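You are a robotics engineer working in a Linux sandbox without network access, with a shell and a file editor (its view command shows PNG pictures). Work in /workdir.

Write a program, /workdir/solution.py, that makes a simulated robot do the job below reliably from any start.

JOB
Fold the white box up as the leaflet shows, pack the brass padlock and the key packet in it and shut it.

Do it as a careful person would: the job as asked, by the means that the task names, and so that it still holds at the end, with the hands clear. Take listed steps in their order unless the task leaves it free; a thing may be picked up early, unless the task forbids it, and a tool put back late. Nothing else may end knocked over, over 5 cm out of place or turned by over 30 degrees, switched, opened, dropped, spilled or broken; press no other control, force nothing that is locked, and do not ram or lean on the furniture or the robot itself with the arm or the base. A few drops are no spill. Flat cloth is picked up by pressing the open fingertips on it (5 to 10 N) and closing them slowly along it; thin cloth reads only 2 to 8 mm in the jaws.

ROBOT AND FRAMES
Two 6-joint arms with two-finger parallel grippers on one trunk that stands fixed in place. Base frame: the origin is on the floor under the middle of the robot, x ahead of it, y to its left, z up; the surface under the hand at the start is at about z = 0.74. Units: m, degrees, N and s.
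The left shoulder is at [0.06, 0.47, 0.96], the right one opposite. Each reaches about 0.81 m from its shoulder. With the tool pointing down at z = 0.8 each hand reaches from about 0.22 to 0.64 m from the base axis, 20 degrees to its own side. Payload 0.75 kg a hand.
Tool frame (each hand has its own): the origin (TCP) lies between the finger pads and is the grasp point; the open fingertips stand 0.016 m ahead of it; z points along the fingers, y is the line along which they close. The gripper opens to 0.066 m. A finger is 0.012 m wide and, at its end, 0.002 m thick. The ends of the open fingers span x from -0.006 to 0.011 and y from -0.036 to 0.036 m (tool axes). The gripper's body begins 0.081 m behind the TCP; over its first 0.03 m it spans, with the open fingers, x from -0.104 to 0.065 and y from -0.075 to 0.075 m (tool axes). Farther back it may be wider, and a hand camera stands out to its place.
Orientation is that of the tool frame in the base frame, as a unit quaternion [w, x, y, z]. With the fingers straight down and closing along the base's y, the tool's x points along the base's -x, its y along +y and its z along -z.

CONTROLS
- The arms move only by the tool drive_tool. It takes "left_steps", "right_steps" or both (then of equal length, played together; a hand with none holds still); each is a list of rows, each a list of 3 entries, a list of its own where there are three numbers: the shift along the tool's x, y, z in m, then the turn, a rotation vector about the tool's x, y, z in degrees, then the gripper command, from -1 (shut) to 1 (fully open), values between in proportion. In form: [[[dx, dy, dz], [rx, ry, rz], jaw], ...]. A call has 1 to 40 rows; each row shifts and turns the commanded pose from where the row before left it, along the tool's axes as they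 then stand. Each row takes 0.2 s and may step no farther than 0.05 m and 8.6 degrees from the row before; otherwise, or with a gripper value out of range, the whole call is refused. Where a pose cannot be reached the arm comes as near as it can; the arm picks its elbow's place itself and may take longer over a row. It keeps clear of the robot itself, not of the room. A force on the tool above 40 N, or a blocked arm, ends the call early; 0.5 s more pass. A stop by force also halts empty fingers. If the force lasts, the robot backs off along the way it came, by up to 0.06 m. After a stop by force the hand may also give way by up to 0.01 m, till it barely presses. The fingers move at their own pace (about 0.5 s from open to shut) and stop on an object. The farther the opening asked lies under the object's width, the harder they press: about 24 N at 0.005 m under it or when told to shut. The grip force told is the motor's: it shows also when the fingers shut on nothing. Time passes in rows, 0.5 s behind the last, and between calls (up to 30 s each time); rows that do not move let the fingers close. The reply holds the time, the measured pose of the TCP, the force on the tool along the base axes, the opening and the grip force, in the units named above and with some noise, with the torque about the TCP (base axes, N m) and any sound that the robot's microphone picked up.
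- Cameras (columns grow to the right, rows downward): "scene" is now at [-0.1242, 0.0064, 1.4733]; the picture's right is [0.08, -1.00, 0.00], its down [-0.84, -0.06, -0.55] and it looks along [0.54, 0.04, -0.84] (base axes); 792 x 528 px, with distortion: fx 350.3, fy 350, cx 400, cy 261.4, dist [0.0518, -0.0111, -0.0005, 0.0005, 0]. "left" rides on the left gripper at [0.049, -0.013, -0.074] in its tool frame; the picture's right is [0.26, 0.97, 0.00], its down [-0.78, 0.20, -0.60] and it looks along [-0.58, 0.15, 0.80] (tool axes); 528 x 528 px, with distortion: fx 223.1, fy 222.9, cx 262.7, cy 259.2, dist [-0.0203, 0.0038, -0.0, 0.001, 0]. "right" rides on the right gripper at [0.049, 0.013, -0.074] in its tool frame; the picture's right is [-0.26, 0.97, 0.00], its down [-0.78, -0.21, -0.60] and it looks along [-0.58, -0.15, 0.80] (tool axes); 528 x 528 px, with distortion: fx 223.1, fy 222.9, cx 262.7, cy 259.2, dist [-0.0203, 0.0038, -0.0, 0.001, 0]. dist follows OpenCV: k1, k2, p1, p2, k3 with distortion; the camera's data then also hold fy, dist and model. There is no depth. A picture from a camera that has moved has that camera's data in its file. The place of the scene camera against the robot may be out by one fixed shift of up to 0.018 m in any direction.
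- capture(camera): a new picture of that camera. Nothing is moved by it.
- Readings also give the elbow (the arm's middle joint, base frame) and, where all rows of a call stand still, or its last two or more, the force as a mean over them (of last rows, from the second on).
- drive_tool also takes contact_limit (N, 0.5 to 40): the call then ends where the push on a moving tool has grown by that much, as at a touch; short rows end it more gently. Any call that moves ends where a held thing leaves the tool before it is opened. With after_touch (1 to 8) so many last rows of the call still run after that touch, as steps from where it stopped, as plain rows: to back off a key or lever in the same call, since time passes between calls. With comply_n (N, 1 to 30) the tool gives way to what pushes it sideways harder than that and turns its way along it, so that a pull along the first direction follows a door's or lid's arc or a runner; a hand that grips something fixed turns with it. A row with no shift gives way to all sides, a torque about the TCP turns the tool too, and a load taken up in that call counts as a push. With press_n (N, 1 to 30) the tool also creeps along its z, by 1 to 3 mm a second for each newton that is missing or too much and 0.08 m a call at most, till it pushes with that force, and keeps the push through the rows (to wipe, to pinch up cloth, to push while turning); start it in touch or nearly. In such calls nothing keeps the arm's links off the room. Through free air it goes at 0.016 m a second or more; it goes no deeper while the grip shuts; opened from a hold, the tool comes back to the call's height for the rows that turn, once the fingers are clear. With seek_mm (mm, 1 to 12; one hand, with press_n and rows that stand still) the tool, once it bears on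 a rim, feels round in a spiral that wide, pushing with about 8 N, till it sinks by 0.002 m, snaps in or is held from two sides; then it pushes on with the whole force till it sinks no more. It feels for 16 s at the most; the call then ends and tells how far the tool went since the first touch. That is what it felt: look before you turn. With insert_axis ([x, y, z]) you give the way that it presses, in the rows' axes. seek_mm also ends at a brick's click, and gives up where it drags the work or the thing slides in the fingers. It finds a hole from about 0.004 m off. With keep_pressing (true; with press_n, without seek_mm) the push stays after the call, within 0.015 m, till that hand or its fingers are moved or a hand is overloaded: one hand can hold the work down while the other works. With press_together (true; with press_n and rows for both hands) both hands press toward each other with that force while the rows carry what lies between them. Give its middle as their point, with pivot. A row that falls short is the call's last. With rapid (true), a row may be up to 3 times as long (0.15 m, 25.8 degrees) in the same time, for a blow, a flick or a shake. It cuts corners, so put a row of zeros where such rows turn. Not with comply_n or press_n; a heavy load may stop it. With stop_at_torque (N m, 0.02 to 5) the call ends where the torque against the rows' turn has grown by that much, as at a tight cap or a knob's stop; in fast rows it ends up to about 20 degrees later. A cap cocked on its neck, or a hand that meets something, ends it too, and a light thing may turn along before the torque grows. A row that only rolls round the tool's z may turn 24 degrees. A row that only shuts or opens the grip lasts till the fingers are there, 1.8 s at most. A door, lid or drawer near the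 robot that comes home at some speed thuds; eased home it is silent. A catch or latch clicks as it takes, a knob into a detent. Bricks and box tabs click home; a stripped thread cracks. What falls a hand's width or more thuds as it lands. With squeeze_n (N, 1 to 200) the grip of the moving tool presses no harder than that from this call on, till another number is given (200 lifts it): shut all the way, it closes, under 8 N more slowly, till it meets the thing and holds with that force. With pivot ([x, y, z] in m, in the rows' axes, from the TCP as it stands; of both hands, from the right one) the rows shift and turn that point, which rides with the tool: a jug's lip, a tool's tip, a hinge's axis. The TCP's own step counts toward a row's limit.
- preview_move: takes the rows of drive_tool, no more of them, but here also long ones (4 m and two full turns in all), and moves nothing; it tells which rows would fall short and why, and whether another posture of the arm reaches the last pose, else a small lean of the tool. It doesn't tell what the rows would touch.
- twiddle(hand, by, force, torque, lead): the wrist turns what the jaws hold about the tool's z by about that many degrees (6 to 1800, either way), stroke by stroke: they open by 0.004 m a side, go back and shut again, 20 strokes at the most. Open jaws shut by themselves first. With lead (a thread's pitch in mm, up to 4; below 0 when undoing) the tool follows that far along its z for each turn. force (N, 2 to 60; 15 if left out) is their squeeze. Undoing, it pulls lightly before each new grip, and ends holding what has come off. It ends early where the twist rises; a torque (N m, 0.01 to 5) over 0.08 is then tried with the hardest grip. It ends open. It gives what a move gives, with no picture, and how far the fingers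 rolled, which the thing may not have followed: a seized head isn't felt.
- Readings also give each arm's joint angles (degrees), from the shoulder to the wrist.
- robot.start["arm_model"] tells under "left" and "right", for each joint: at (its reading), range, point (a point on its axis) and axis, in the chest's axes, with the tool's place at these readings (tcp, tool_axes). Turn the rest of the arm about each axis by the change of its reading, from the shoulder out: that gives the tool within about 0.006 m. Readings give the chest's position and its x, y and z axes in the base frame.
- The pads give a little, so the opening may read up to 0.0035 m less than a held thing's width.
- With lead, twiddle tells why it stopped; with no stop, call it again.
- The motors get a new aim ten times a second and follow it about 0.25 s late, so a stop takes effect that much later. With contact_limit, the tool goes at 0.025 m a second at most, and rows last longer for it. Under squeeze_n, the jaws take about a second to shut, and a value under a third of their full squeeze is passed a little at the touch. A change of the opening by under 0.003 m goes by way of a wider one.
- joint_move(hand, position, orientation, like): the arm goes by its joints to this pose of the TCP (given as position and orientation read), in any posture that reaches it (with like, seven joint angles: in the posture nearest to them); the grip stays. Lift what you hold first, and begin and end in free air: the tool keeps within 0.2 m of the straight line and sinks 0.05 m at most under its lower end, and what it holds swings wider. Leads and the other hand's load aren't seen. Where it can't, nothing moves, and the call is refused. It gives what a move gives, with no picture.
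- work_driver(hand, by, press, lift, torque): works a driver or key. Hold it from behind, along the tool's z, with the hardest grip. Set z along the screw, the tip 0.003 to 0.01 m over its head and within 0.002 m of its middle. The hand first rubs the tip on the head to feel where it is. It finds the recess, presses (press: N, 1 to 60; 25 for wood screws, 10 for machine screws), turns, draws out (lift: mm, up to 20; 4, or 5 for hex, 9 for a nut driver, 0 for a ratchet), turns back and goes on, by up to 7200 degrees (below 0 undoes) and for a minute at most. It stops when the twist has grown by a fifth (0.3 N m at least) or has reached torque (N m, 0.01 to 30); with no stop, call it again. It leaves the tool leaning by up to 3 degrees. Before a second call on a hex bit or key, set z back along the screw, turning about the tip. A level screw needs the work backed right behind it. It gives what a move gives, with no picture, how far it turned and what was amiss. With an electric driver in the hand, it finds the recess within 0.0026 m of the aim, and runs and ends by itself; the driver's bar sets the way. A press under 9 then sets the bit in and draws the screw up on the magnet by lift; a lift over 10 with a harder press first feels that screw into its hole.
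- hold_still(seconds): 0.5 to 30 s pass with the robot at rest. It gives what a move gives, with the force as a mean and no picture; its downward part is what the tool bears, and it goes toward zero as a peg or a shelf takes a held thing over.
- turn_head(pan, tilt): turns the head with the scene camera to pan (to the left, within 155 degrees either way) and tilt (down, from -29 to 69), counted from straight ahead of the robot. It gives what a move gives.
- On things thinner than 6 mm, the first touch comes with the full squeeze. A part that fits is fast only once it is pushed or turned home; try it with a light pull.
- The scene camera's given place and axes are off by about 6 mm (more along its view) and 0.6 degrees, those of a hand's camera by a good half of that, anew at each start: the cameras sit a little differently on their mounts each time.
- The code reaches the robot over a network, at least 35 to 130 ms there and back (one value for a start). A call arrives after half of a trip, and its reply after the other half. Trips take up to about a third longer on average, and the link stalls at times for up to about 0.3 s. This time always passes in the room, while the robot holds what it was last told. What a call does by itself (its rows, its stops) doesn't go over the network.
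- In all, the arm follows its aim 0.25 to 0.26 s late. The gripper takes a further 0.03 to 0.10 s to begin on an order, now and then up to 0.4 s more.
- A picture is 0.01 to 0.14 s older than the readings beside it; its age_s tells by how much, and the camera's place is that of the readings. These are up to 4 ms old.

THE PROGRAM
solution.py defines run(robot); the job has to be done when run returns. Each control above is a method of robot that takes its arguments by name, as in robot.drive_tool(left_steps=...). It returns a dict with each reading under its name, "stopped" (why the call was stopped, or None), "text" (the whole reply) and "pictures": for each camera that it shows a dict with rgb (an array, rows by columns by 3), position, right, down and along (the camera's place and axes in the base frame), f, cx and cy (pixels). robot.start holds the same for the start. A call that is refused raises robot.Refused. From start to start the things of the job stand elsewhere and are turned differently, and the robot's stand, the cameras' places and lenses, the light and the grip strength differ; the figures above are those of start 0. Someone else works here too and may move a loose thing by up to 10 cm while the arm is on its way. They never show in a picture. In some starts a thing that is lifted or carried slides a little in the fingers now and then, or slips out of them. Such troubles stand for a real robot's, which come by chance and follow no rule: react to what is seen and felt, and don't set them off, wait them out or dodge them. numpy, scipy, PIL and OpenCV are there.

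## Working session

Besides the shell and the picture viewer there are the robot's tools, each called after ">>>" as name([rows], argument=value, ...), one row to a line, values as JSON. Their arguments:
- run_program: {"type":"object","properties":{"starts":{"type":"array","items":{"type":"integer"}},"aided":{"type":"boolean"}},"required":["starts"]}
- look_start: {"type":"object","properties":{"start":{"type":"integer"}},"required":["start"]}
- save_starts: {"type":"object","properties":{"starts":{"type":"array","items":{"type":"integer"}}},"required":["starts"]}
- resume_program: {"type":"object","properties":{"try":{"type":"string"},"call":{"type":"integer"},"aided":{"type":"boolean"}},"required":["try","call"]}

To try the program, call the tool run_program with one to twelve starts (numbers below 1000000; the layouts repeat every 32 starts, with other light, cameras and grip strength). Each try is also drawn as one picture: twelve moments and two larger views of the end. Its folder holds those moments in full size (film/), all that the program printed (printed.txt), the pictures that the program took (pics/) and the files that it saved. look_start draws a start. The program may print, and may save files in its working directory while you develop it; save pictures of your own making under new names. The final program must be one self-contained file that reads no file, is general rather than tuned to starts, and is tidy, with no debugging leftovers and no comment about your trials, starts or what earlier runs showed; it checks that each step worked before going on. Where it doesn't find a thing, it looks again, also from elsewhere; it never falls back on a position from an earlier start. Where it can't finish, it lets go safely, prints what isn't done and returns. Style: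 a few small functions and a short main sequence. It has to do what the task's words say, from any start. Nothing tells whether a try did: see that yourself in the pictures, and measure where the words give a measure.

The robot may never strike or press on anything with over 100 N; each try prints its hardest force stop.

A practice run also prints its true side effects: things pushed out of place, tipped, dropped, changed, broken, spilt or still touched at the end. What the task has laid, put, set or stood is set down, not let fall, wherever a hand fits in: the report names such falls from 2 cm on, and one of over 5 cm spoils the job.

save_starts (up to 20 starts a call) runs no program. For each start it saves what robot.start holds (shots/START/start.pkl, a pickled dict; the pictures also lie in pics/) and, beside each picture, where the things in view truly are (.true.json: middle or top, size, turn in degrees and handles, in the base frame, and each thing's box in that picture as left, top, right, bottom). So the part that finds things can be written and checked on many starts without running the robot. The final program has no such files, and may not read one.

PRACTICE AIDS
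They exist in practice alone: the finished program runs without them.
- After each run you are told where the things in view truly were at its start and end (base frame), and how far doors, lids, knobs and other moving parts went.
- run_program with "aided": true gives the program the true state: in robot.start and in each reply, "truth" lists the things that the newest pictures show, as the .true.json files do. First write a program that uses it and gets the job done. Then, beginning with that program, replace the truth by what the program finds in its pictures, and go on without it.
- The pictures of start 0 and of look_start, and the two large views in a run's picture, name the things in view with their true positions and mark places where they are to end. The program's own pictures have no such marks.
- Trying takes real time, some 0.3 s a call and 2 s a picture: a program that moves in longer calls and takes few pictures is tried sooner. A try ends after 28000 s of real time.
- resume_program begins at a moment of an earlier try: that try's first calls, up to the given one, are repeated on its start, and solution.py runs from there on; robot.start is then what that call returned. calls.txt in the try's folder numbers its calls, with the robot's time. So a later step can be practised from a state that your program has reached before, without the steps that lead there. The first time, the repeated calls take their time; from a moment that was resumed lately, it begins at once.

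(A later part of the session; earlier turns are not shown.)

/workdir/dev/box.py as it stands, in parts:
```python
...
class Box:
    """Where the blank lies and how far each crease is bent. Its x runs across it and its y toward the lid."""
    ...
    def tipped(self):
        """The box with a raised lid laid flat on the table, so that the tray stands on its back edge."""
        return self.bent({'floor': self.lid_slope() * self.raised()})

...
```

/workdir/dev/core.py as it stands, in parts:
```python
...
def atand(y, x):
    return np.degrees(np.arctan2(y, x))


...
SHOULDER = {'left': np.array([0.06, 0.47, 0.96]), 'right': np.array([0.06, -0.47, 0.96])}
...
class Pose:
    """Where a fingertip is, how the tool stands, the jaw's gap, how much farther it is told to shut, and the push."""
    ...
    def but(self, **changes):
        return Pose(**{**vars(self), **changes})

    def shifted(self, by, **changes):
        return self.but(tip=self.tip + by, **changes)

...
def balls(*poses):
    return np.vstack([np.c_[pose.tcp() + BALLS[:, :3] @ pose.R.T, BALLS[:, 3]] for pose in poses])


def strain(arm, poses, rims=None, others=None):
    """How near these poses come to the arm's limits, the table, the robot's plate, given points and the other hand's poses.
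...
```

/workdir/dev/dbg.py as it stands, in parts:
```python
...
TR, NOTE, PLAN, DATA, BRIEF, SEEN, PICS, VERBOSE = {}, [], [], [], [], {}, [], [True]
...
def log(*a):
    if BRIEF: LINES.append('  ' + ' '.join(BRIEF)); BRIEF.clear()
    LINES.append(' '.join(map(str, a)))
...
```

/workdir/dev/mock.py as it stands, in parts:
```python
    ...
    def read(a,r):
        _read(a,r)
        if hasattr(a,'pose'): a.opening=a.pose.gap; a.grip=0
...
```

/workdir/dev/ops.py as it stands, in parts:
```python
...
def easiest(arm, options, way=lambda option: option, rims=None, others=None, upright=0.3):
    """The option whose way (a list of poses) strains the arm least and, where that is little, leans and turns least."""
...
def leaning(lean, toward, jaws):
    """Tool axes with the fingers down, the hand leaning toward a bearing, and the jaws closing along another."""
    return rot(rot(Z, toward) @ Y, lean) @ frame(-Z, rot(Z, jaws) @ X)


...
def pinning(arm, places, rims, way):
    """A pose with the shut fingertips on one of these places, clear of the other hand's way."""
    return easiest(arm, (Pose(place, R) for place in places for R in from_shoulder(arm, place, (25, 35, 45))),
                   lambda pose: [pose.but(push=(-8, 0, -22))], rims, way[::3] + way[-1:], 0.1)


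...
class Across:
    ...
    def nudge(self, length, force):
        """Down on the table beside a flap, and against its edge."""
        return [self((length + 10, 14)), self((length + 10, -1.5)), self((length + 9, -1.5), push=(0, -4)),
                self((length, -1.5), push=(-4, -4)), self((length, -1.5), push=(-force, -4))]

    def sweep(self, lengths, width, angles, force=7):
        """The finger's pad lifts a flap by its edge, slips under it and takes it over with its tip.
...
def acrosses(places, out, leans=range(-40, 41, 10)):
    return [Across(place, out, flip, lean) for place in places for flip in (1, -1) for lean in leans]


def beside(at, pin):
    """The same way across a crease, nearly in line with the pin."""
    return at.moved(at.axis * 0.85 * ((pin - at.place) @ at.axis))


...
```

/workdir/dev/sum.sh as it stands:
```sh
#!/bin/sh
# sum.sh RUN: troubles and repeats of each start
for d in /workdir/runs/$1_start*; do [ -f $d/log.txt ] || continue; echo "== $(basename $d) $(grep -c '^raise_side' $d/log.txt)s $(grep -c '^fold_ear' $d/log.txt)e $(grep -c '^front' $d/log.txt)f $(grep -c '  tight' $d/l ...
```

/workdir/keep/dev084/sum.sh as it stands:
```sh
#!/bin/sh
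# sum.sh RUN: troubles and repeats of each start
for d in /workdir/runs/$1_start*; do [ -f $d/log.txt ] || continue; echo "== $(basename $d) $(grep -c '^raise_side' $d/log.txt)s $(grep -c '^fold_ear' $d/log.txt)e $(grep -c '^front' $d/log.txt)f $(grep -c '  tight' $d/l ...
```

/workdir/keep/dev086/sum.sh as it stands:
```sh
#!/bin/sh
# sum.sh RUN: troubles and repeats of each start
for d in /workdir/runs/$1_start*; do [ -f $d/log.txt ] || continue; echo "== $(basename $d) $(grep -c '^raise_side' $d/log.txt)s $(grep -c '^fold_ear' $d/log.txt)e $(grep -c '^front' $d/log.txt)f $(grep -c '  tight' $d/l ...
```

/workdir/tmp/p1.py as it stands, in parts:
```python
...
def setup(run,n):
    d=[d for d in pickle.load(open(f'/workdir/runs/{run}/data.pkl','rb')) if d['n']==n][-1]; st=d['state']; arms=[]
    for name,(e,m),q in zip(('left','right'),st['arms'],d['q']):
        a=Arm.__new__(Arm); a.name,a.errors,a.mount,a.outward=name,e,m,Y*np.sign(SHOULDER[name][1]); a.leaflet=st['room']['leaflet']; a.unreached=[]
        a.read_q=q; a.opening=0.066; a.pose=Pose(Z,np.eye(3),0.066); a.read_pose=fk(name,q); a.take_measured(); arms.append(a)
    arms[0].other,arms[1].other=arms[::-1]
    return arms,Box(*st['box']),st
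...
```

```bash
cd /workdir && dev/sum.sh 100; grep -h -o "F[0-9]* >[0-9]*@[0-9]*" runs/100_start*/log.txt | tr '\n' ' '; echo; grep -h "  here\|  grip" runs/100_start99/log.txt | sed 's/ \+/ /g'
```

```text
== 100_start105 2s 4e 1f 1t 2w 2fl 1l 1sh 10rh
  ! 147.9 stopped in row 5 (right hand): the force on the tool passed its limit at 40 N (the readings are from after the
  TROUBLE drag the arms were stopped: stopped in row 5 (right hand): the force on the tool passed its lim t148 box 357 -212 170  -
  ! 165.3 stopped in row 6 (right hand): the force on the tool passed its limit at 40 N (the readings are from after the
  TROUBLE drag the arms were stopped: stopped in row 6 (right hand): the force on the tool passed its lim t165 box 362 -208 170  -
END t785 box 384 35 179  R=90 L=90 rf=90 lf=90 rb=90 lb=90 F=90 T=94 I=86 B=88 lid=93 rw=94 lw=97 flap=86
== 100_start107 2s 4e 1f 1t 2w 2fl 1l 1sh 3rh
END t762 box 390 32 180  R=91 L=91 rf=90 lf=90 rb=90 lb=90 F=90 T=94 I=85 B=88 lid=93 rw=93 lw=96 flap=87
== 100_start108 2s 4e 1f 2t 2w 2fl 1l 1sh 4rh
END t743 box 386 38 179  R=90 L=90 rf=90 lf=90 rb=90 lb=90 F=90 T=93 I=86 B=88 lid=94 rw=93 lw=97 flap=85
== 100_start109 2s 4e 1f 1t 2w 2fl 1l 1sh 4rh
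  ! 393.5 stopped in row 15 (left hand): the held thing left the tool; the commanded pose is now the measured one
END t728 box 406 37 179  R=90 L=90 rf=90 lf=90 rb=90 lb=90 F=90 T=94 I=85 B=88 lid=95 rw=93 lw=95 flap=85
== 100_start110 2s 4e 1f 2t 2w 2fl 1l 1sh 1rh
END t756 box 388 37 180  R=91 L=91 rf=90 lf=90 rb=90 lb=90 F=90 T=93 I=86 B=88 lid=94 rw=94 lw=96 flap=86
== 100_start111 2s 4e 1f 1t 2w 2fl 1l 1sh 3rh
END t729 box 390 37 180  R=90 L=91 rf=90 lf=90 rb=90 lb=90 F=90 T=93 I=86 B=88 lid=94 rw=93 lw=95 flap=86
== 100_start70 2s 4e 1f 1t 6w 2fl 1l 1sh 17rh
  TROUBLE crease_wing a flap would not lift t650 box 500 114 180 tilt27 -
  ! 691.7 stopped in row 6 (right hand): the force on the tool passed its limit at 40 N (the readings are from after the
  TROUBLE crease_wing the arms were stopped: stopped in row 6 (right hand): the force on the tool passed its lim t692 box 501 114 180 tilt28 -
  ! 693.5 right hand out of reach, approached as far as the arm can: row 6 (row 6: the arm would meet the other arm; sho
  ! 694.6 right hand out of reach, approached as far as the arm can: row 3 (row 3: the arm would meet the other arm; sho
  ! 695.8 right hand out of reach, approached as far as the arm can: row 3 (row 3: the arm would meet the other arm; sho
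  ! 722.0 stopped in row 6 (right hand): the force on the tool passed its limit at 40 N (the readings are from after the
  TROUBLE crease_wing the arms were stopped: stopped in row 6 (right hand): the force on the tool passed its lim t722 box 503 118 179 tilt27 -
  ! 724.0 right hand out of reach, approached as far as the arm can: row 7 (row 7: the arm would meet the other arm; sho
  ! 725.2 right hand out of reach, approached as far as the arm can: row 3 (row 3: the arm would meet the other arm; sho
  ! 726.3 right hand out of reach, approached as far as the arm can: row 3 (row 3: the arm would meet the other arm; sho
  ! 728.9 left hand out of reach, approached as far as the arm can: row 9 (row 9: the arm would meet the other arm; shor
  ! 730.1 left hand out of reach, approached as far as the arm can: row 3 (row 3: the arm would meet the other arm; shor
  ! 731.2 left hand out of reach, approached as far as the arm can: row 3 (row 3: the arm would meet the other arm; shor
END t996 box 442 38 178  R=90 L=90 rf=90 lf=90 rb=90 lb=90 F=90 T=93 I=86 B=88 lid=94 rw=94 lw=94 flap=86
== 100_start99 2s 4e 1f 2t 2w 2fl 1l 1sh 10rh
  TROUBLE fetch the jaws did not get the thing t735 box 398 -35 359  -
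END t818 box 401 -39 0  R=90 L=90 rf=90 lf=90 rb=90 lb=90 F=90 T=93 I=86 B=88 lid=93 rw=93 lw=93 flap=86
F21 >19@13 F23 >25@13 F17 >28@13 F22 >19@13 F26 >30@13 F20 >19@13 F17 >25@13 F20 >16@13 F19 >24@13 F18 >22@13 F22 >28@13 F12 >18@13 F24 >32@13 F17 >15@13 F21 >22@13 F16 >24@13 F27 >28@13 F14 >21@13 F16 >27@13 F14 >24@13 F20 >24@13 F20 >21@13 F16 >26@13 F12 >19@13 F25 >12@13 F20 >23@13 F14 >19@13 F20 >20@13 F25 >31@13 F16 >17@13 F22 >25@13 F15 >16@13 F19 >27@13 F19 >25@13 F21 >25@13 F16 >26@13 F23 >23@13 F15 >36@13 F8 >26@13 F21 >26@13 F22 >23@13 F38 >37@7 F36 >35@7 F36 >34@7 F32 >32@9 F14 >24@15 F18 >21@13 F9 >14@13 F17 >22@13 F17 >24@13 F11 >17@13 F18 >29@13 F18 >23@13 
 here l e[1 0 2] r[ 0 0 -1] F[-11 9 4] g65.9/0
 grip l e[ 1 -1 1] r[0 0 0] F[ 3 -3 7] g39.9/20
 here r e[-1 0 0] r[0 0 0] F[-10 -8 4] g65.9/0
 grip r e[2 1 0] r[ 0 -1 0] F[-5 -3 3] g39.5/20
 here l e[-1 -2 2] r[0 0 0] F[-14 10 5] g65.9/0
 grip l e[ 1 -2 2] r[0 0 0] F[-14 11 5] g43.2/20
 here r e[-1 2 4] r[0 0 0] F[-10 -8 5] g65.5/0
 grip r e[2 1 2] r[0 0 0] F[-10 -6 5] g42.8/20
 here r e[1 1 3] r[0 0 0] F[2 0 4] g65.8/0
 grip r e[1 1 1] r[0 0 0] F[-5 -1 7] g39.6/20
 here r e[-3 -1 -1] r[0 0 0] F[-8 -1 4] g65.7/0
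 grip r e[ 2 1 -1] r[ 0 -1 0] F[-4 0 3] g0.0/16
 here r e[-3 2 -3] r[0 0 0] F[-7 0 3] g65.9/0
 grip r e[-1 0 -3] r[0 0 0] F[-5 0 1] g42.7/19
```

```bash
cd /workdir && grep -n -A40 "^crease_wing" runs/100_start70/log.txt | sed 's/ \+/ /g' | cut -c1-260 | head -60; ls runs/100_start70/film runs/100_start70/ | head -40
```

```text
72:crease_wing ('wing', -1)
73- flat t547 box 417 109 179 tilt29 B=29 l e[-1 2 0] r[0 0 0] F[-4 10 22] g0.1/26
74- F22 >23@13 off 0 1st(-1 lw=28) 2nd(-5 lw=35) lw=158 [-29. 13.] held lw=162 [-30. 11.] F[5. 2. 3.]
75- rehome False l e[-4 5 2] r[1 0 0] F[-9 4 0] g66.2/0
76-look#332 0.80 t583 box 419 119 178 d[-1 -1] -0.3 lw=95(-0) 
77-look#340 0.82 t594 box 500 123 179 d[ 1 -1] -0.3 
78:crease_wing ('wing', 1)
79- flat t603 box 501 113 179 tilt28 - l e[1 2 1] r[0 0 0] F[-5 11 24] g0.1/26
80- F38 >37@7 off 5 1st(9 -) 2nd(-13 -) F36 >35@7 off -1 1st(-6 rw=8) 2nd(-15 rw=0) F36 >34@7 off -1 1st(-5 rw=8) 2nd(-15 B=27 rw=0)
81- TROUBLE crease_wing a flap would not lift t650 box 500 114 180 tilt27 -
82-look#370 0.82 t664 box 486 140 178 d[0 0] -0.3 l0.99[ 0.8 0.8 0. 0.5 -3.1 -5.1 0.9 1. ]
83-look#378 0.83 t675 box 500 124 180 d[ 1 -1] -0.5 
84:crease_wing ('wing', 1)
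85- flat t684 box 500 114 180 tilt28 - l e[ 1 -1 1] r[0 0 0] F[-4 7 22] g0.0/24
86- ! 691.7 stopped in row 6 (right hand): the force on the tool passed its limit at 40 N (the readings are from after the
87- TROUBLE crease_wing the arms were stopped: stopped in row 6 (right hand): the force on the tool passed its lim t692 box 501 114 180 tilt28 -
88- ! 693.5 right hand out of reach, approached as far as the arm can: row 6 (row 6: the arm would meet the other arm; sho
89- ! 694.6 right hand out of reach, approached as far as the arm can: row 3 (row 3: the arm would meet the other arm; sho
90- ! 695.8 right hand out of reach, approached as far as the arm can: row 3 (row 3: the arm would meet the other arm; sho
91-look#396 0.83 t707 box 501 125 179 d[ 1 -1] -0.3 l0.98[ 0.8 0.8 0. 0.5 -3.1 -5.1 0.9 1. ]
92:crease_wing ('wing', 1)
93- flat t717 box 501 117 179 tilt27 - l e[1 2 1] r[0 0 0] F[-2 4 20] g0.1/26
94- ! 722.0 stopped in row 6 (right hand): the force on the tool passed its limit at 40 N (the readings are from after the
95- TROUBLE crease_wing the arms were stopped: stopped in row 6 (right hand): the force on the tool passed its lim t722 box 503 118 179 tilt27 -
96- ! 724.0 right hand out of reach, approached as far as the arm can: row 7 (row 7: the arm would meet the other arm; sho
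97- ! 725.2 right hand out of reach, approached as far as the arm can: row 3 (row 3: the arm would meet the other arm; sho
98- ! 726.3 right hand out of reach, approached as far as the arm can: row 3 (row 3: the arm would meet the other arm; sho
99- ! 728.9 left hand out of reach, approached as far as the arm can: row 9 (row 9: the arm would meet the other arm; shor
100- ! 730.1 left hand out of reach, approached as far as the arm can: row 3 (row 3: the arm would meet the other arm; shor
101- ! 731.2 left hand out of reach, approached as far as the arm can: row 3 (row 3: the arm would meet the other arm; shor
102- rehome True l e[ 3 0 22] r[-2 -2 0] F[-9 3 -1] g65.7/0
103- rehome True r e[ 4 -1 20] r[ 1 -2 0] F[ 1 0 -6] g66.0/0
104-look#417 0.87 t740 box 500 121 179 tilt27 d[0 6] -0.3 TIPPED 26 l0.96[ 0.8 0.7 0. 0.5 -3.1 -5.1 0.8 1. ]
105-look#424 0.82 t752 box 500 129 179 d[1 0] -0.5 
106:crease_wing ('wing', 1)
107- flat t762 box 500 120 179 tilt28 - l e[0 0 1] r[0 0 0] F[-4 9 20] g0.0/23
108- F32 >32@9 off 5 1st(-21 -) 2nd(-13 -) F14 >24@15 off -6 1st(-1 rw=12) 2nd(-1 rw=18) rw=5 [-29. 9.] held - [-30. 11.] F[-8. -5. 4.]
109-look#449 0.83 t817 box 501 129 179 d[ 1 -1] -0.3 rw=5(+0) l0.92[ 0.8 0.7 0. 0.5 -3. 0.9 0.7 0.7 -5.2 0.9 0.9]
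110:crease_wing ('wing', 1)
111- flat t827 box 500 120 179 tilt27 - l e[-1 0 1] r[0 0 0] F[-11 15 26] g0.0/24
112- F18 >21@13 off -2 1st(-2 rw=22) 2nd(-3 rw=34) rw=162 [-28. 11.] held - [-29. 11.] F[-9. -4. 5.]
113-look#469 0.81 t868 box 503 130 179 d[ 1 -2] -0.2 rw=95(+2) l0.93[ 0.8 0.7 0. 0.5 -3.1 0.9 0.7 0.7 -5.2 0.8 0.9]
114- rehome False l e[-4 -3 -3] r[0 0 0] F[13 -9 -2] g66.2/0
115-look#479 0.87 t881 box 441 32 180 d[ 0 -1] 0.1 
116-bend_flap flap
117- took t887 box 441 31 180 tilt1 flap=21 r e[0 2 0] r[0 0 0] F[1 2 5] g1.7/33
118- bent t892 box 444 31 179 tilt2 flap=115 r e[ 0 -1 -1] r[ 0 0 -1] F[ -8 -14 3] g1.7/33
119-look#487 0.80 t899 box 443 31 180 d[1 0] -0.2 flap=58(+1) 
120- holds padlock [0.12, 0.15, 0.14]
121- holds packet [0.16, 0.25, 0.19]
122- found padlock 0.68 [588 258] 94 d[ 3 -2] 2
123- found padlock 0.77 [587 261] 91 d[2 1] -1
124- here l e[0 0 2] r[0 0 0] F[ 2 -1 4] g66.2/0
125- grip l e[ 0 -1 0] r[0 0 0] F[-12 6 6] g39.6/33
126-look#502 0.81 t922 box 443 31 180 d[1 0] -0.2 l0.86 l0.86
127- holds padlock [0.5, 0.72, 0.5]
128- holds packet [0.2, 0.25, 0.23]
129- rehome False l e[-3 6 3] r[0 0 0] F[8 0 0] g66.1/0
130- found packet 0.70 [454 262] 266 d[ 2 -1] -4
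131- found packet 0.85 [453 263] 269 d[1 0] -1
runs/100_start70/:
calls.txt
data.pkl
film
film.png
log.txt
pics
printed.txt
solution.py

runs/100_start70/film:
00_0s.png
01_93s.png
02_131s.png
03_257s.png
04_355s.png
05_487s.png
06_572s.png
07_707s.png
08_794s.png
09_881s.png
10_922s.png
11_996s.png
```

View /workdir/runs/100_start70/film/08_794s.png

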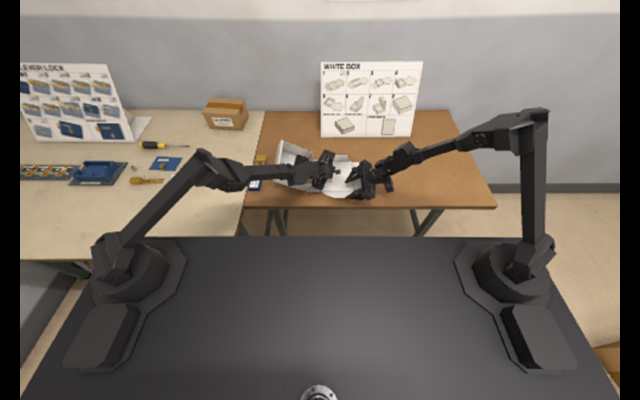

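```bash
cd /workdir && cat > tmp/p2.py <<'E'
import sys; sys.path.insert(0,'/workdir/tmp')
from p1 import *
def plan(arms,box,side):
    arm=arms[1] if box.y[1]<0 else arms[0]
    places,out,lengths,width,top,pins=[box(82*side,224,1.5)],box.x*side,[44.6],119,160,[box(-25*side,y,3) for y in (178,184)]
    def way(at):
        down = at.nudge(sum(lengths), 0)[:2]
        return beside(at, pins[0]).nudge(sum(lengths), 0)[:2] + down + at.sweep(lengths, width, np.linspace(20, top, 5))
    rims=box.tipped().rims()
    at = easiest(arm, acrosses(places, out), way, rims, [Pose(pins[0], leaning(40, 90 * arm.other.outward[1], 0))])
    pin = pinning(arm.other, pins, rims, way(at) + [way(at)[-1].shifted(-out * 0.03)])
    print(PLAN[-2:],'flip',at.flip,'z',at.R[:,2].round(2).tolist(),'x',at.R[:,0].round(2).tolist(),'pin z',pin.R[:,2].round(2).tolist(),'pin x',pin.R[:,0].round(2).tolist())
    P=balls(pin); o=[]
    for p in beside(at,pin.tip).nudge(44.6,13)[::2]+at.sweep(lengths,width,[30,90,160]):
        B=balls(p); D=cdist(B[:,:3],P[:,:3])-B[:,3:]-P[:,3]; i,j=np.unravel_index(D.argmin(),D.shape)
        o.append('%.0f(%d,%d)'%(D.min()*1000,i,j))
    print('    ',*o)
if __name__=='__main__':
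  import glob,re
  for f in sorted(glob.glob('/workdir/runs/09[89]_*/log.txt')+glob.glob('/workdir/runs/100_*/log.txt')):
    L=open(f).read().split('\n')
    for i,l in enumerate(L):
        if l.startswith('crease_wing'):
            side=int(l.split(',')[1][:-1]); n=int(re.findall(r'look#(\d+)','\n'.join(L[:i]))[-1]); run=f.split('/')[-2]
            arms,box,st=setup(run,n)
            if box.x[0]*side<0:
                print(run,n,box.centre[:2].round(3).tolist(),'near %.2f'%st['room']['near'],L[i+2].strip()[:40],end=' '); plan(arms,box,side)
E
python3 tmp/p2.py 2>&1 | cut -c1-330
```

```text
098_start29 299 [0.403, 0.122] near 0.24 F23 off -0 1st(-1 rw=19) 2nd(-2 rw=30) r ['r0.69', 'l0.61'] flip -1 z [0.01, 0.64, -0.77] x [-0.02, -0.77, -0.64] pin z [0.14, -0.56, -0.82] pin x [-0.97, -0.25, -0.0]
     67(7,4) 68(3,4) 62(3,4) 85(7,4) 71(7,4) 44(3,1)
098_start30 310 [0.402, 0.087] near 0.24 F19 off -0 1st(-1 rw=21) 2nd(-3 rw=32) r ['r0.72', 'l0.77'] flip 1 z [0.01, 0.64, -0.77] x [0.01, 0.77, 0.64] pin z [0.13, -0.56, -0.82] pin x [0.97, 0.22, 0.0]
     47(4,3) 43(4,3) 39(4,3) 79(4,3) 76(7,3) 61(4,0)
098_start34 292 [0.41, 0.086] near 0.25 F23 off -1 1st(-1 rw=20) 2nd(-3 rw=31) r ['r0.72', 'l0.81'] flip 1 z [0.01, 0.64, -0.77] x [0.01, 0.77, 0.64] pin z [0.13, -0.56, -0.82] pin x [0.97, 0.23, -0.0]
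     45(4,3) 41(4,3) 38(4,3) 77(4,3) 75(7,3) 61(4,0)
098_start38 316 [0.499, 0.118] near 0.34 TROUBLE crease_wing the arms were stoppe ['r0.58', 'l0.98[ 0.8  0.8  0.   0.5 -3.1 -5.   0.9  1. ]'] flip 1 z [0.01, 0.5, -0.87] x [0.01, 0.87, 0.5] pin z [0.62, -0.34, -0.71] pin x [-0.48, -0.88, -0.0]
     11(7,4) 13(7,4) 7(7,4) 32(7,4) 26(7,4) 32(7,4)
098_start38 329 [0.499, 0.118] near 0.34 TROUBLE crease_wing the arms were stoppe ['r0.58', 'l0.98[ 0.8  0.8  0.   0.5 -3.1 -5.   0.9  1. ]'] flip 1 z [0.01, 0.5, -0.87] x [0.01, 0.87, 0.5] pin z [0.62, -0.34, -0.71] pin x [-0.48, -0.87, 0.0]
     11(7,4) 13(7,4) 7(7,4) 32(7,4) 26(7,4) 32(7,4)
098_start38 342 [0.499, 0.118] near 0.34 TROUBLE crease_wing the arms were stoppe ['r0.58', 'l0.98[ 0.8  0.8  0.   0.5 -3.1 -5.   0.9  1. ]'] flip 1 z [0.01, 0.5, -0.87] x [0.01, 0.87, 0.5] pin z [0.62, -0.34, -0.71] pin x [-0.48, -0.88, 0.0]
     11(7,4) 13(7,4) 7(7,4) 32(7,4) 26(7,4) 32(7,4)
098_start38 355 [0.499, 0.118] near 0.34 TROUBLE crease_wing the arms were stoppe ['r0.58', 'l0.98[ 0.8  0.8  0.   0.5 -3.1 -5.   0.9  1. ]'] flip 1 z [0.01, 0.5, -0.87] x [0.01, 0.87, 0.5] pin z [0.62, -0.34, -0.71] pin x [-0.48, -0.88, 0.0]
     11(7,4) 13(7,4) 7(7,4) 32(7,4) 26(7,4) 32(7,4)
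098_start38 368 [0.499, 0.118] near 0.34 TROUBLE crease_wing the arms were stoppe ['r0.58', 'l0.98[ 0.8  0.8  0.   0.5 -3.1 -5.   0.9  1. ]'] flip 1 z [0.01, 0.5, -0.87] x [0.01, 0.87, 0.5] pin z [0.62, -0.34, -0.71] pin x [-0.48, -0.87, -0.0]
     11(7,4) 13(7,4) 7(7,4) 32(7,4) 26(7,4) 32(7,4)
098_start42 364 [0.4, -0.122] near 0.24 F24 off -0 1st(-1 lw=18) 2nd(-2 lw=27) l ['l0.66', 'r0.82'] flip -1 z [-0.0, -0.17, -0.98] x [-0.0, -0.98, 0.17] pin z [-0.06, 0.7, -0.71] pin x [-1.0, -0.09, -0.0]
     72(1,0) 70(1,0) 63(1,0) 90(1,0) 69(4,0) 40(4,0)
098_start54 315 [0.4, 0.121] near 0.24 F19 off -1 1st(-1 rw=18) 2nd(-1 rw=27) r ['r0.66', 'l0.61'] flip -1 z [0.0, 0.64, -0.77] x [-0.0, -0.77, -0.64] pin z [0.14, -0.56, -0.82] pin x [-0.97, -0.25, 0.0]
     68(7,4) 69(3,4) 63(3,4) 86(7,4) 72(7,4) 44(3,1)
098_start59 285 [0.409, 0.122] near 0.25 F21 off 1 1st(-1 rw=18) 2nd(-2 rw=29) rw ['r0.65', 'l0.62'] flip -1 z [0.0, 0.64, -0.77] x [-0.01, -0.77, -0.64] pin z [0.15, -0.55, -0.82] pin x [-0.97, -0.26, -0.0]
     67(7,4) 68(3,4) 62(3,4) 85(7,4) 72(7,4) 44(3,1)
098_start59 304 [0.409, 0.121] near 0.25 rw=164 [-31.  11.] held - [-32.  12.] F[ ['r0.64', 'l0.63'] flip -1 z [0.0, 0.64, -0.77] x [-0.0, -0.77, -0.64] pin z [0.15, -0.55, -0.82] pin x [-0.97, -0.26, 0.0]
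     68(7,4) 68(3,4) 62(3,4) 86(7,4) 72(7,4) 44(3,1)
099_start100 294 [0.401, 0.121] near 0.24 F16 off -0 1st(-1 rw=18) 2nd(-2 rw=28) r ['r0.66', 'l0.61'] flip -1 z [0.0, 0.64, -0.77] x [-0.0, -0.77, -0.64] pin z [0.14, -0.56, -0.82] pin x [-0.97, -0.25, 0.0]
     68(7,4) 69(3,4) 63(3,4) 86(7,4) 72(7,4) 44(3,1)
099_start101 297 [0.408, 0.077] near 0.25 F23 off 1 1st(-1 rw=20) 2nd(-2 rw=30) rw ['r0.72', 'l0.87'] flip 1 z [0.02, 0.64, -0.77] x [0.02, 0.77, 0.64] pin z [0.31, -0.48, -0.82] pin x [-0.44, 0.69, -0.57]
     41(4,1) 37(4,1) 30(4,1) 64(4,1) 55(7,1) 43(4,3)
099_start102 305 [0.506, 0.12] near 0.35 ! 582.6 stopped in row 7 (right hand): t ['r0.57', 'l0.99[ 0.9  0.8  0.   0.5 -3.2 -4.9  0.9  1. ]'] flip 1 z [0.01, 0.5, -0.87] x [0.02, 0.87, 0.5] pin z [0.62, -0.34, -0.71] pin x [-0.48, -0.88, 0.0]
     10(7,4) 13(7,4) 6(7,4) 31(7,4) 25(7,4) 31(7,4)
099_start102 324 [0.506, 0.12] near 0.35 ! 614.8 stopped in row 7 (right hand): t ['r0.59', 'l1.00[ 0.9  0.8  0.   0.5 -5.2 -3.1  1.   0.1]'] flip 1 z [0.01, 0.5, -0.87] x [0.02, 0.87, 0.5] pin z [0.26, -0.66, -0.71] pin x [-0.93, -0.37, 0.0]
     61(7,4) 60(4,4) 54(4,4) 88(7,4) 79(7,4) 61(4,1)
099_start102 352 [0.506, 0.121] near 0.35 F23 off -0 1st(-1 rw=15) 2nd(-13 rw=0) F ['r0.59', 'l1.00[ 0.9  0.8  0.   0.5 -3.2 -5.   0.9  1. ]'] flip 1 z [0.01, 0.5, -0.87] x [0.02, 0.87, 0.5] pin z [0.62, -0.34, -0.71] pin x [-0.48, -0.88, 0.0]
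     10(7,4) 12(7,4) 6(7,4) 30(7,4) 24(7,4) 31(7,4)
099_start103 284 [0.413, 0.12] near 0.26 F24 off -0 1st(-2 rw=19) 2nd(-3 rw=32) r ['r0.65', 'l0.65'] flip -1 z [0.01, 0.64, -0.77] x [-0.01, -0.77, -0.64] pin z [0.15, -0.55, -0.82] pin x [-0.97, -0.26, -0.0]
     67(7,4) 68(3,4) 61(3,4) 85(7,4) 71(7,4) 44(3,1)
099_start104 285 [0.4, 0.12] near 0.23 F20 off -2 1st(-1 rw=17) 2nd(-2 rw=29) r ['r0.68', 'l0.61'] flip -1 z [0.01, 0.64, -0.77] x [-0.01, -0.77, -0.64] pin z [0.14, -0.56, -0.82] pin x [-0.97, -0.24, -0.0]
     68(7,4) 69(3,4) 62(3,4) 86(7,4) 72(7,4) 44(3,1)
099_start96 309 [0.405, 0.122] near 0.25 F18 off -2 1st(-1 rw=18) 2nd(-2 rw=28) r ['r0.66', 'l0.61'] flip -1 z [0.0, 0.64, -0.77] x [-0.0, -0.77, -0.64] pin z [0.15, -0.55, -0.82] pin x [-0.97, -0.25, 0.0]
     68(7,4) 69(3,4) 62(3,4) 86(7,4) 72(7,4) 44(3,1)
099_start97 295 [0.41, 0.121] near 0.25 F20 off 0 1st(-1 rw=22) 2nd(-3 rw=32) rw ['r0.68', 'l0.62'] flip -1 z [0.01, 0.64, -0.77] x [-0.01, -0.77, -0.64] pin z [0.15, -0.55, -0.82] pin x [-0.97, -0.26, 0.0]
     67(7,4) 68(3,4) 61(3,4) 85(7,4) 71(7,4) 44(3,1)
100_start105 348 [0.403, 0.087] near 0.25 F20 >19@13 off 0 1st(-1 rw=21) 2nd(-3 rw ['r0.72', 'l0.78'] flip 1 z [0.0, 0.64, -0.77] x [0.0, 0.77, 0.64] pin z [0.13, -0.56, -0.82] pin x [0.97, 0.23, 0.0]
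     47(4,3) 43(4,3) 40(4,3) 79(4,3) 77(7,3) 61(4,0)
100_start107 311 [0.409, 0.087] near 0.25 F12 >18@13 off -1 1st(-1 rw=19) 2nd(-2 r ['r0.72', 'l0.81'] flip 1 z [0.0, 0.64, -0.77] x [0.0, 0.77, 0.64] pin z [0.14, -0.56, -0.82] pin x [0.97, 0.24, -0.0]
     46(4,3) 42(4,3) 38(4,3) 78(4,3) 76(7,3) 61(4,0)
100_start108 300 [0.399, 0.121] near 0.23 F14 >21@13 off -1 1st(-1 rw=17) 2nd(-2 r ['r0.67', 'l0.61'] flip -1 z [0.0, 0.64, -0.77] x [-0.01, -0.77, -0.64] pin z [0.14, -0.56, -0.82] pin x [-0.97, -0.25, 0.0]
     68(7,4) 69(3,4) 63(3,4) 86(7,4) 72(7,4) 44(3,1)
100_start109 304 [0.459, 0.12] near 0.30 F12 >19@13 off -0 1st(-1 rw=20) 2nd(-2 r ['r0.72', 'l0.82'] flip 1 z [0.01, 0.64, -0.77] x [0.01, 0.77, 0.64] pin z [0.18, -0.54, -0.82] pin x [0.95, 0.32, -0.0]
     37(4,3) 32(4,3) 28(4,3) 69(7,3) 67(7,3) 59(4,0)
100_start110 308 [0.414, 0.121] near 0.26 F16 >17@13 off -2 1st(-1 rw=19) 2nd(-2 r ['r0.65', 'l0.65'] flip -1 z [0.01, 0.64, -0.77] x [-0.01, -0.77, -0.64] pin z [0.15, -0.55, -0.82] pin x [-0.96, -0.26, -0.0]
     67(7,4) 68(3,4) 61(3,4) 85(7,4) 71(7,4) 44(3,1)
100_start111 300 [0.402, 0.122] near 0.24 F16 >26@13 off -1 1st(-1 rw=18) 2nd(-2 r ['r0.67', 'l0.61'] flip -1 z [0.01, 0.64, -0.77] x [-0.01, -0.77, -0.64] pin z [0.14, -0.56, -0.82] pin x [-0.97, -0.25, 0.0]
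     68(7,4) 69(3,4) 62(3,4) 86(7,4) 72(7,4) 44(3,1)
100_start70 340 [0.5, 0.12] near 0.34 F38 >37@7 off 5 1st(9 -) 2nd(-13 -) F36  ['r0.60', 'l0.99[ 0.8  0.8  0.   0.5 -3.1 -5.1  0.9  1. ]'] flip 1 z [0.01, 0.5, -0.87] x [0.02, 0.87, 0.5] pin z [0.62, -0.34, -0.71] pin x [-0.48, -0.88, -0.0]
     11(7,4) 13(7,4) 6(7,4) 31(7,4) 25(7,4) 31(7,4)
100_start70 378 [0.5, 0.121] near 0.34 ! 691.7 stopped in row 6 (right hand): t ['r0.57', 'l0.98[ 0.8  0.8  0.   0.5 -3.1 -5.1  0.9  1. ]'] flip 1 z [0.0, 0.5, -0.87] x [0.01, 0.87, 0.5] pin z [0.62, -0.34, -0.71] pin x [-0.48, -0.88, -0.0]
     11(7,4) 13(7,4) 7(7,4) 32(7,4) 26(7,4) 32(7,4)
100_start70 396 [0.501, 0.122] near 0.34 ! 722.0 stopped in row 6 (right hand): t ['r0.60', 'l0.99[ 0.8  0.7  0.   0.5 -3.1 -5.1  0.8  1. ]'] flip 1 z [0.01, 0.5, -0.87] x [0.02, 0.87, 0.5] pin z [0.62, -0.34, -0.71] pin x [-0.48, -0.88, 0.0]
     10(7,4) 13(7,4) 6(7,4) 31(7,4) 25(7,4) 31(7,4)
100_start70 424 [0.5, 0.126] near 0.34 F32 >32@9 off 5 1st(-21 -) 2nd(-13 -) F1 ['r0.72', 'l0.88'] flip 1 z [0.02, 0.64, -0.77] x [0.02, 0.77, 0.64] pin z [0.62, -0.34, -0.71] pin x [-0.48, -0.88, -0.0]
     16(7,4) 19(7,4) 13(7,4) 38(7,4) 32(7,4) 40(7,4)
100_start70 449 [0.501, 0.126] near 0.34 F18 >21@13 off -2 1st(-2 rw=22) 2nd(-3 r ['r0.60', 'l1.02[ 1.   0.8  0.   0.1 -4.4 -4.5  0.8  1. ]'] flip 1 z [0.01, 0.5, -0.87] x [0.02, 0.87, 0.5] pin z [0.38, -0.43, -0.82] pin x [-0.54, 0.61, -0.57]
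     25(4,1) 19(4,1) 11(4,1) 40(4,1) 34(7,1) 28(4,1)
100_start99 341 [0.459, -0.122] near 0.30 F18 >23@13 off 1 1st(-1 lw=19) 2nd(-3 lw ['l0.61', 'r0.86'] flip -1 z [0.0, -0.34, -0.94] x [0.01, -0.94, 0.34] pin z [0.18, 0.54, -0.82] pin x [-0.95, 0.32, 0.0]
     53(4,4) 47(4,4) 39(4,4) 68(4,4) 58(4,4) 32(4,0)
```

```bash
cd /workdir && cat > tmp/p3.py <<'E'
import sys; sys.path.insert(0,'/workdir/tmp')
from p1 import *
import offline
def wide(p):
    B=balls(p); return np.vstack([B[:-1]]+[B[-1]+np.r_[p.R[:,1]*s*p.gap/2,0] for s in (1,-1)])
arms,box0,st=setup('100_start70',340); side=1; arm=arms[1]
for cx,cy in ((0.5,0.12),(0.5,0.14),(0.488,0.14),(0.506,0.12),(0.46,0.12),(0.4,0.12),(0.4,0.087)):
    box=Box((cx,cy),box0.yaw,box0.bends)
    places,out,lengths,width,top,pins=[box(82*side,224,1.5)],box.x*side,[44.6],119,160,[box(-25*side,y,3) for y in (178,184)]
    def way(at):
        down = at.nudge(sum(lengths), 0)[:2]
        return beside(at, pins[0]).nudge(sum(lengths), 0)[:2] + down + at.sweep(lengths, width, np.linspace(20, top, 5))
    rims=box.tipped().rims(); res=[]
    for at in acrosses(places,out):
        s1=strain(arm,way(at),rims)
        if s1>0.85: continue
        O=np.vstack([wide(p) for p in way(at)])
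        for lean in (25,30,35,40,45):
            to=SHOULDER['left']-pins[0]; t0=atand(to[1],to[0])
            for dt in range(-40,41,10):
                for jaws in range(0,360,45):
                    pin=Pose(pins[0],leaning(lean,t0+dt,t0+dt+jaws)); s2=strain(arm.other,[pin.but(push=(-8,0,-22))],rims)
                    if s2>1.05: continue
                    P=balls(pin); g=(cdist(O[:,:3],P[:,:3])-O[:,3:]-P[:,3]).min()
                    res.append((max(s1,s2,1-(g-0.01)/0.05),s1,s2,g*1000,at.flip,np.degrees(np.arccos(-at.R[2,2])),lean,dt,jaws,strain.parts.tolist()))
    res.sort(key=lambda r:r[0]); print(cx,cy)
    coarse=[r for r in res if r[6] in (25,35,45) and r[7]%20==0 and r[8]%90==0]
    for r in res[:2]+coarse[:2]: print('   ',np.round(r[:9],2).tolist(),r[9])
E
python3 tmp/p3.py
```

```text
0.5 0.12
    [0.87, 0.72, 0.87, 30.01, 1.0, 40.0, 40.0, 0.0, 45.0] [0.87, 0.72, 0.0, 0.35, -4.06, -4.69, 0.73]
    [0.87, 0.72, 0.87, 33.96, 1.0, 40.0, 40.0, 0.0, 135.0] [0.87, 0.72, 0.0, 0.35, -3.74, -4.61, 0.76]
    [1.03, 0.72, 1.03, 53.89, 1.0, 40.0, 45.0, -20.0, 0.0] [0.87, 0.78, 0.0, 0.49, -5.07, -3.3, 1.03]
    [1.03, 0.6, 1.03, 45.61, 1.0, 30.0, 45.0, -20.0, 0.0] [0.87, 0.78, 0.0, 0.49, -5.07, -3.3, 1.03]
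0.5 0.14
    [0.77, 0.72, 0.77, 37.59, 1.0, 40.0, 40.0, 0.0, 315.0] [0.77, 0.64, 0.0, 0.23, -4.21, -4.03, 0.61]
    [0.77, 0.52, 0.77, 21.96, -1.0, 40.0, 40.0, 0.0, 315.0] [0.77, 0.64, 0.0, 0.23, -4.21, -4.03, 0.61]
    [0.92, 0.72, 0.92, 14.81, 1.0, 40.0, 35.0, 0.0, 270.0] [0.92, 0.72, 0.0, 0.09, -4.39, -4.52, 0.84]
    [0.92, 0.72, 0.92, 23.75, 1.0, 40.0, 35.0, -20.0, 180.0] [0.92, 0.74, 0.0, 0.26, -4.14, -4.1, 0.85]
0.488 0.14
    [0.72, 0.72, 0.71, 38.26, 1.0, 40.0, 40.0, 0.0, 315.0] [0.69, 0.71, 0.0, 0.23, -3.95, -4.3, 0.59]
    [0.75, 0.55, 0.71, 22.5, -1.0, 40.0, 40.0, 0.0, 315.0] [0.69, 0.71, 0.0, 0.23, -3.95, -4.3, 0.59]
    [0.85, 0.72, 0.85, 24.99, 1.0, 40.0, 35.0, -20.0, 180.0] [0.85, 0.66, 0.0, 0.26, -3.85, -4.37, 0.84]
    [0.85, 0.55, 0.85, 17.83, -1.0, 40.0, 35.0, -20.0, 180.0] [0.85, 0.66, 0.0, 0.26, -3.85, -4.37, 0.84]
0.506 0.12
    [0.83, 0.72, 0.83, 38.78, 1.0, 40.0, 45.0, 0.0, 315.0] [0.82, 0.83, 0.0, 0.34, -4.16, -4.0, 0.76]
    [0.83, 0.57, 0.83, 27.27, 1.0, 30.0, 45.0, 0.0, 315.0] [0.82, 0.83, 0.0, 0.34, -4.16, -4.0, 0.76]
    [1.02, 0.72, 1.02, 53.38, 1.0, 40.0, 45.0, -20.0, 0.0] [0.9, 0.82, 0.0, 0.49, -5.19, -3.18, 1.02]
    [1.02, 0.57, 1.02, 45.09, 1.0, 30.0, 45.0, -20.0, 0.0] [0.9, 0.82, 0.0, 0.49, -5.19, -3.18, 1.02]
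0.46 0.12
    [0.74, 0.72, 0.74, 40.81, 1.0, 40.0, 40.0, 0.0, 315.0] [0.67, 0.74, 0.0, 0.23, -3.38, -4.86, 0.64]
    [0.74, 0.58, 0.74, 24.64, -1.0, 40.0, 40.0, 0.0, 315.0] [0.67, 0.74, 0.0, 0.23, -3.38, -4.86, 0.64]
    [0.82, 0.72, 0.82, 29.8, 1.0, 40.0, 35.0, -20.0, 180.0] [0.82, 0.63, 0.0, 0.26, -3.19, -4.89, 0.77]
    [0.82, 0.58, 0.82, 22.7, -1.0, 40.0, 35.0, -20.0, 180.0] [0.82, 0.63, 0.0, 0.26, -3.19, -4.89, 0.77]
0.4 0.12
    [0.69, 0.69, 0.66, 41.96, -1.0, 40.0, 30.0, -20.0, 0.0] [0.66, 0.43, 0.0, 0.16, -2.93, -5.27, 0.46]
    [0.69, 0.69, 0.65, 42.01, -1.0, 40.0, 30.0, -20.0, 90.0] [0.65, 0.42, 0.0, 0.14, -2.62, -6.01, 0.63]
    [0.69, 0.69, 0.68, 48.12, -1.0, 40.0, 35.0, -20.0, 0.0] [0.53, 0.39, 0.0, 0.26, -2.88, -5.28, 0.68]
    [0.69, 0.69, 0.68, 47.08, -1.0, 40.0, 35.0, -20.0, 90.0] [0.52, 0.4, 0.0, 0.35, -2.57, -6.03, 0.68]
0.4 0.087
    [0.72, 0.72, 0.69, 35.82, 1.0, 40.0, 35.0, 0.0, 45.0] [0.69, 0.5, 0.0, 0.24, -2.16, -6.55, 0.62]
    [0.72, 0.72, 0.71, 30.22, 1.0, 40.0, 35.0, 10.0, 45.0] [0.71, 0.57, 0.0, 0.24, -1.74, -6.76, 0.69]
    [0.75, 0.72, 0.75, 39.34, 1.0, 40.0, 35.0, -20.0, 180.0] [0.75, 0.56, 0.0, 0.26, -1.8, -6.01, 0.6]
    [0.75, 0.72, 0.75, 32.38, -1.0, 40.0, 35.0, -20.0, 180.0] [0.75, 0.56, 0.0, 0.26, -1.8, -6.01, 0.6]
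```

```bash
cd /workdir && cat dev/mock.py | cut -c1-240
```

```text
import sys, pickle, json, os, copy, time
import numpy as np
from scipy.spatial.transform import Rotation as Rot
from scipy.spatial.distance import cdist
from multiprocessing import Pool
q2R=lambda q:Rot.from_quat(np.roll(q,-1)).as_matrix()
ROOMS=pickle.load(open('/workdir/tmp/rooms.pkl','rb'))
def one(S):
    G={}; exec(open('/workdir/solution.py').read(),G); Box,Pose,Z=G['Box'],G['Pose'],G['Z']
    class W: pass
    W.box=Box(*ROOMS[S]['box']); T=ROOMS[S]['T']; W.op='start'; W.worst={}; W.t=0
    W.things={'padlock':[np.r_[(T['brass padlock']['centre']+G['rot'](Z,T['brass padlock']['yaw'])@[0,-.016,0])[:2],.74],T['brass padlock']['yaw']],'packet':[np.r_[T['key packet']['centre'][:2],.74],T['key packet']['yaw']+90]}
    room=G['Room'].__new__(G['Room']); vars(room).update(ROOMS[S]['room']); room.right=room.left-0.95
    room.leaflet=np.array([[room.far+.35*h,y,.74+h] for h in np.arange(0,.27,.02) for y in np.arange(room.left-.56,room.left-.2,.015)])
    def note(k,v,lim):
        if v<lim and v<W.worst.get((W.op,k),9e9): W.worst[W.op,k]=v
    class Robot:
        class Refused(Exception): pass
        def __init__(s):
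            s.start=pickle.load(open(f'/workdir/shots/{S}/start.pkl','rb'))
            s.st={k:v for k,v in s.start.items() if k!='pictures'}; s.st['text']=''; s.st['stopped']=None
            s.P={n:(np.array(s.st[n+'_position']),q2R(s.st[n+'_orientation'])) for n in('left','right')}
        def drive_tool(s,**kw):
            N=max(len(kw.get(n+'_steps',[])) for n in s.P); W.t+=N*.2+.6; rims=W.box.rims()
            for i in range(N):
                B={}
                if W.box.raised() and W.op.startswith('crease'):
                    pm,Rm=W.last[W.front]; tip=(pm+Rm[:,2]*.0163-W.box(0,71.6,1.5))@W.box.R
                    a=min(W.box.lid_slope(),G['atand'](tip[2],tip[1])) if tip[1]>0.04 else W.box.lid_slope()
                    rims=W.box.swung(W.box.rims(),a-W.box.lid_slope())
                for n in s.P:
                    p,R=s.P[n]
                    if n+'_steps' in kw:
                        d,w,j=kw[n+'_steps'][i]
                        assert np.linalg.norm(d)<=0.05*(3 if kw.get('rapid') else 1) and np.linalg.norm(w)<=8.6*(3 if kw.get('rapid') else 1) and abs(j)<=1,(d,w,j,W.op)
                        p=p+R@d; R=R@Rot.from_rotvec(w,degrees=True).as_matrix(); s.P[n]=p,R; s.st[n+'_opening']=(j+1)*0.033
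                    if n+'_steps' in kw: W.last[n]=W.meant.get(id(kw[n+'_steps'][i]),(None,W.last.get(n)))[1]
                    pm,Rm=W.last.get(n) or (p,R)
                    b=B[n]=np.c_[pm+G['BALLS'][:,:3]@Rm.T,G['BALLS'][:,3]]
                    if n+'_steps' in kw:
                        q=G['ik'](n,p,R); k=n[0]
                        if q is None: note(k+' REACH',-1,0); continue
                        s.st[n+'_joint angles']=np.insert(q*G['JOINT_SIGN'][n],2,0).tolist()
                        m=np.minimum(q-G['LOWEST'],G['HIGHEST']-q); note(k+' joint%d'%(m.argmin()+1),m.min(),-2 if m.argmin()==5 else 0); note(k+' reach',580-1000*np.linalg.norm(p-R[:,2]*.2-G['SHOULDER'][n]),5)
                        note(k+' plate',1000*(np.maximum(b[:,0]-.175,b[:,2]-.845)-b[:,3]).min(),6); note(k+' leaflet',1000*(cdist(b[:,:3],room.leaflet)-b[:,3:]).min(),6)
                        note(k+' table',1000*(b[:-1,2]-b[:-1,3]-.74).min(),0)
                        if W.op not in ('raise_lid','shut_lid','press_lid'): note(k+' rims',1000*(cdist(b[:-1,:3],rims)-b[:-1,3:]).min(),3)
                note('hands',1000*(cdist(B['left'][:,:3],B['right'][:,:3])-B['left'][:,3:]-B['right'][:,3]).min(),5)
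            for n,(p,R) in s.P.items(): s.st[n+'_position']=p.tolist(); s.st[n+'_orientation']=np.roll(Rot.from_matrix(R).as_quat(),1).tolist()
            return dict(s.st)
        def joint_move(s,hand,position,orientation,like=None):
            s.P[hand]=W.last[hand]=np.array(position),q2R(orientation)
            return s.drive_tool(**{hand+'_steps':[[[0,0,0],[0,0,0],min(1,s.st[hand+'_opening']/0.033-1)]]})
        def hold_still(s,seconds): W.t+=seconds; return dict(s.st)
        def turn_head(s,**kw): return dict(s.st)
    A=G['Arm']; _read=A.read; _row=A.row; W.meant={}; W.last={}
    def row(a,q,pose):
        r=_row(a,q,pose); W.meant[id(r)]=r,G['fk'](a.name,q); return r
    A.row=row
    def read(a,r):
        _read(a,r)
        if hasattr(a,'pose'): a.opening=a.pose.gap; a.grip=0
    A.read=read; A.measured=lambda a:a.pose if hasattr(a,'q') and not a.adrift else a.pose.but(tip=a.read_pose[0]+a.read_pose[1]@G['fingertip'](a.read_pose[1],a.opening,a.pose.finger),R=a.read_pose[1])
    class V:
        def search(s,thing,*a): return (1,*W.things[thing.__name__])
    Bn=G['Bench']; Bn.overview=Bn.close_view=Bn.picture=lambda *a:V(); Bn.look_over=lambda b:None
    G['follow']=lambda *a:(1,W.box); G['looked']=G['found']=lambda *a:None; G['show']=lambda *a:None; G['moved']=lambda:''; G['where']=lambda:''; G['state']=lambda a:''
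    V.search=lambda s,thing,*a:(1,*W.things[thing.__name__]) if thing.__name__ in W.things else (1,W.box.centre,W.box.yaw)
    def wrap(name,after=None,label=None):
        f=G[name]
        def g(*a,**k):
            W.op=name+(label(*a) if label else ''); o=f(*a,**k)
            if after: after(*a)
            W.op='after '+W.op; return o
        g.__name__=name; G[name]=g
    def setb(b): W.box=W.box.bent({k:np.float64(v) for k,v in b.items()})
    def slid(arms,box,goal): W.box=Box(goal.centre,goal.yaw,W.box.bends)
    def dragged(arm,box,goal,force): by=goal.centre-box.centre; by*=min(1.2,.12/np.linalg.norm(by))*.75; W.box=box.moved([*by[:2]*1000,0])
    def fetched(b,arm,thing,place,yaw,goal,yaws,high):
        W.things[thing.__name__]=[place+W.raked,yaw] if W.raked is not None else [np.r_[goal[:2],.74],yaws[0]]; W.raked=None
    W.raked=None
    def raked(arm,place): to=(G['SHOULDER'][arm.name]-place)*(1,1,0); W.raked=G['unit'](to)*(min(.13,np.linalg.norm(to)-.57)+.02)
    wrap('rake',raked)
    def rolled(a,b): setb(dict(front=90,top=88,inner=92)); a.clicks=2
    wrap('slide',slid); wrap('drag',dragged); wrap('fetch',fetched,lambda *a:a[2].__name__[2:4]+('P' if a[-1]>.05 else '')); wrap('roll_front',rolled)
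    wrap('raise_side',lambda a,b,s:setb({('side',s):90,('ear',s,1):-18,('ear',s,-1):-18}),lambda a,b,s:'NF'[int(b.x[0]*s>0)]); wrap('fold_ear',lambda a,b,s,e:setb({('ear',s,e):90}),lambda a,b,s,e:'NF'[int(b.x[0]*s>0)]+'fb'[e>0])
    wrap('crease_wing',lambda a,b,s:setb({('wing',s):92,'floor':28}),lambda a,b,s:'NF'[int(b.x[0]*s>0)]); wrap('ease_flap',lambda a,b:setb(dict(flap=22))); wrap('bend_flap',lambda a,b:setb(dict(flap=60))); wrap('right_tray',lambda a,b:setb(
    G['TR']['t']=0; Bn.holds=lambda b,thing:W.box.bends['lid']<60 and np.linalg.norm((W.things[thing.__name__][0]-W.box.centre)[:2])<0.05
    b=Bn(Robot()); b.box=W.box; G['Room']=lambda *a:room; b.take_in(None); out='ok'; W.front=b.front_arm.name
    try:
        for a in b.arms: a.leaflet=room.leaflet; a.home(G['parked'](a))
        W.op='survey'
        for a in b.arms: b.take_survey(a)
        G['job'](b)
    except G['Trouble'] as e: out='FAILED %s %s'%(W.op,e)
    tr=[l for l in G['LINES'] if 'TROUBLE' in l]
    return '%2d %s t%.0f %s %s'%(S,out,W.t,'; '.join('%s %s %.0f'%(*k,v) for k,v in W.worst.items()),tr[:2] if tr else '')
if __name__=='__main__':
    with Pool(2) as p:
        for o in p.imap(one,list(map(int,sys.argv[1:])) or range(32)): print(o,flush=True)
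```

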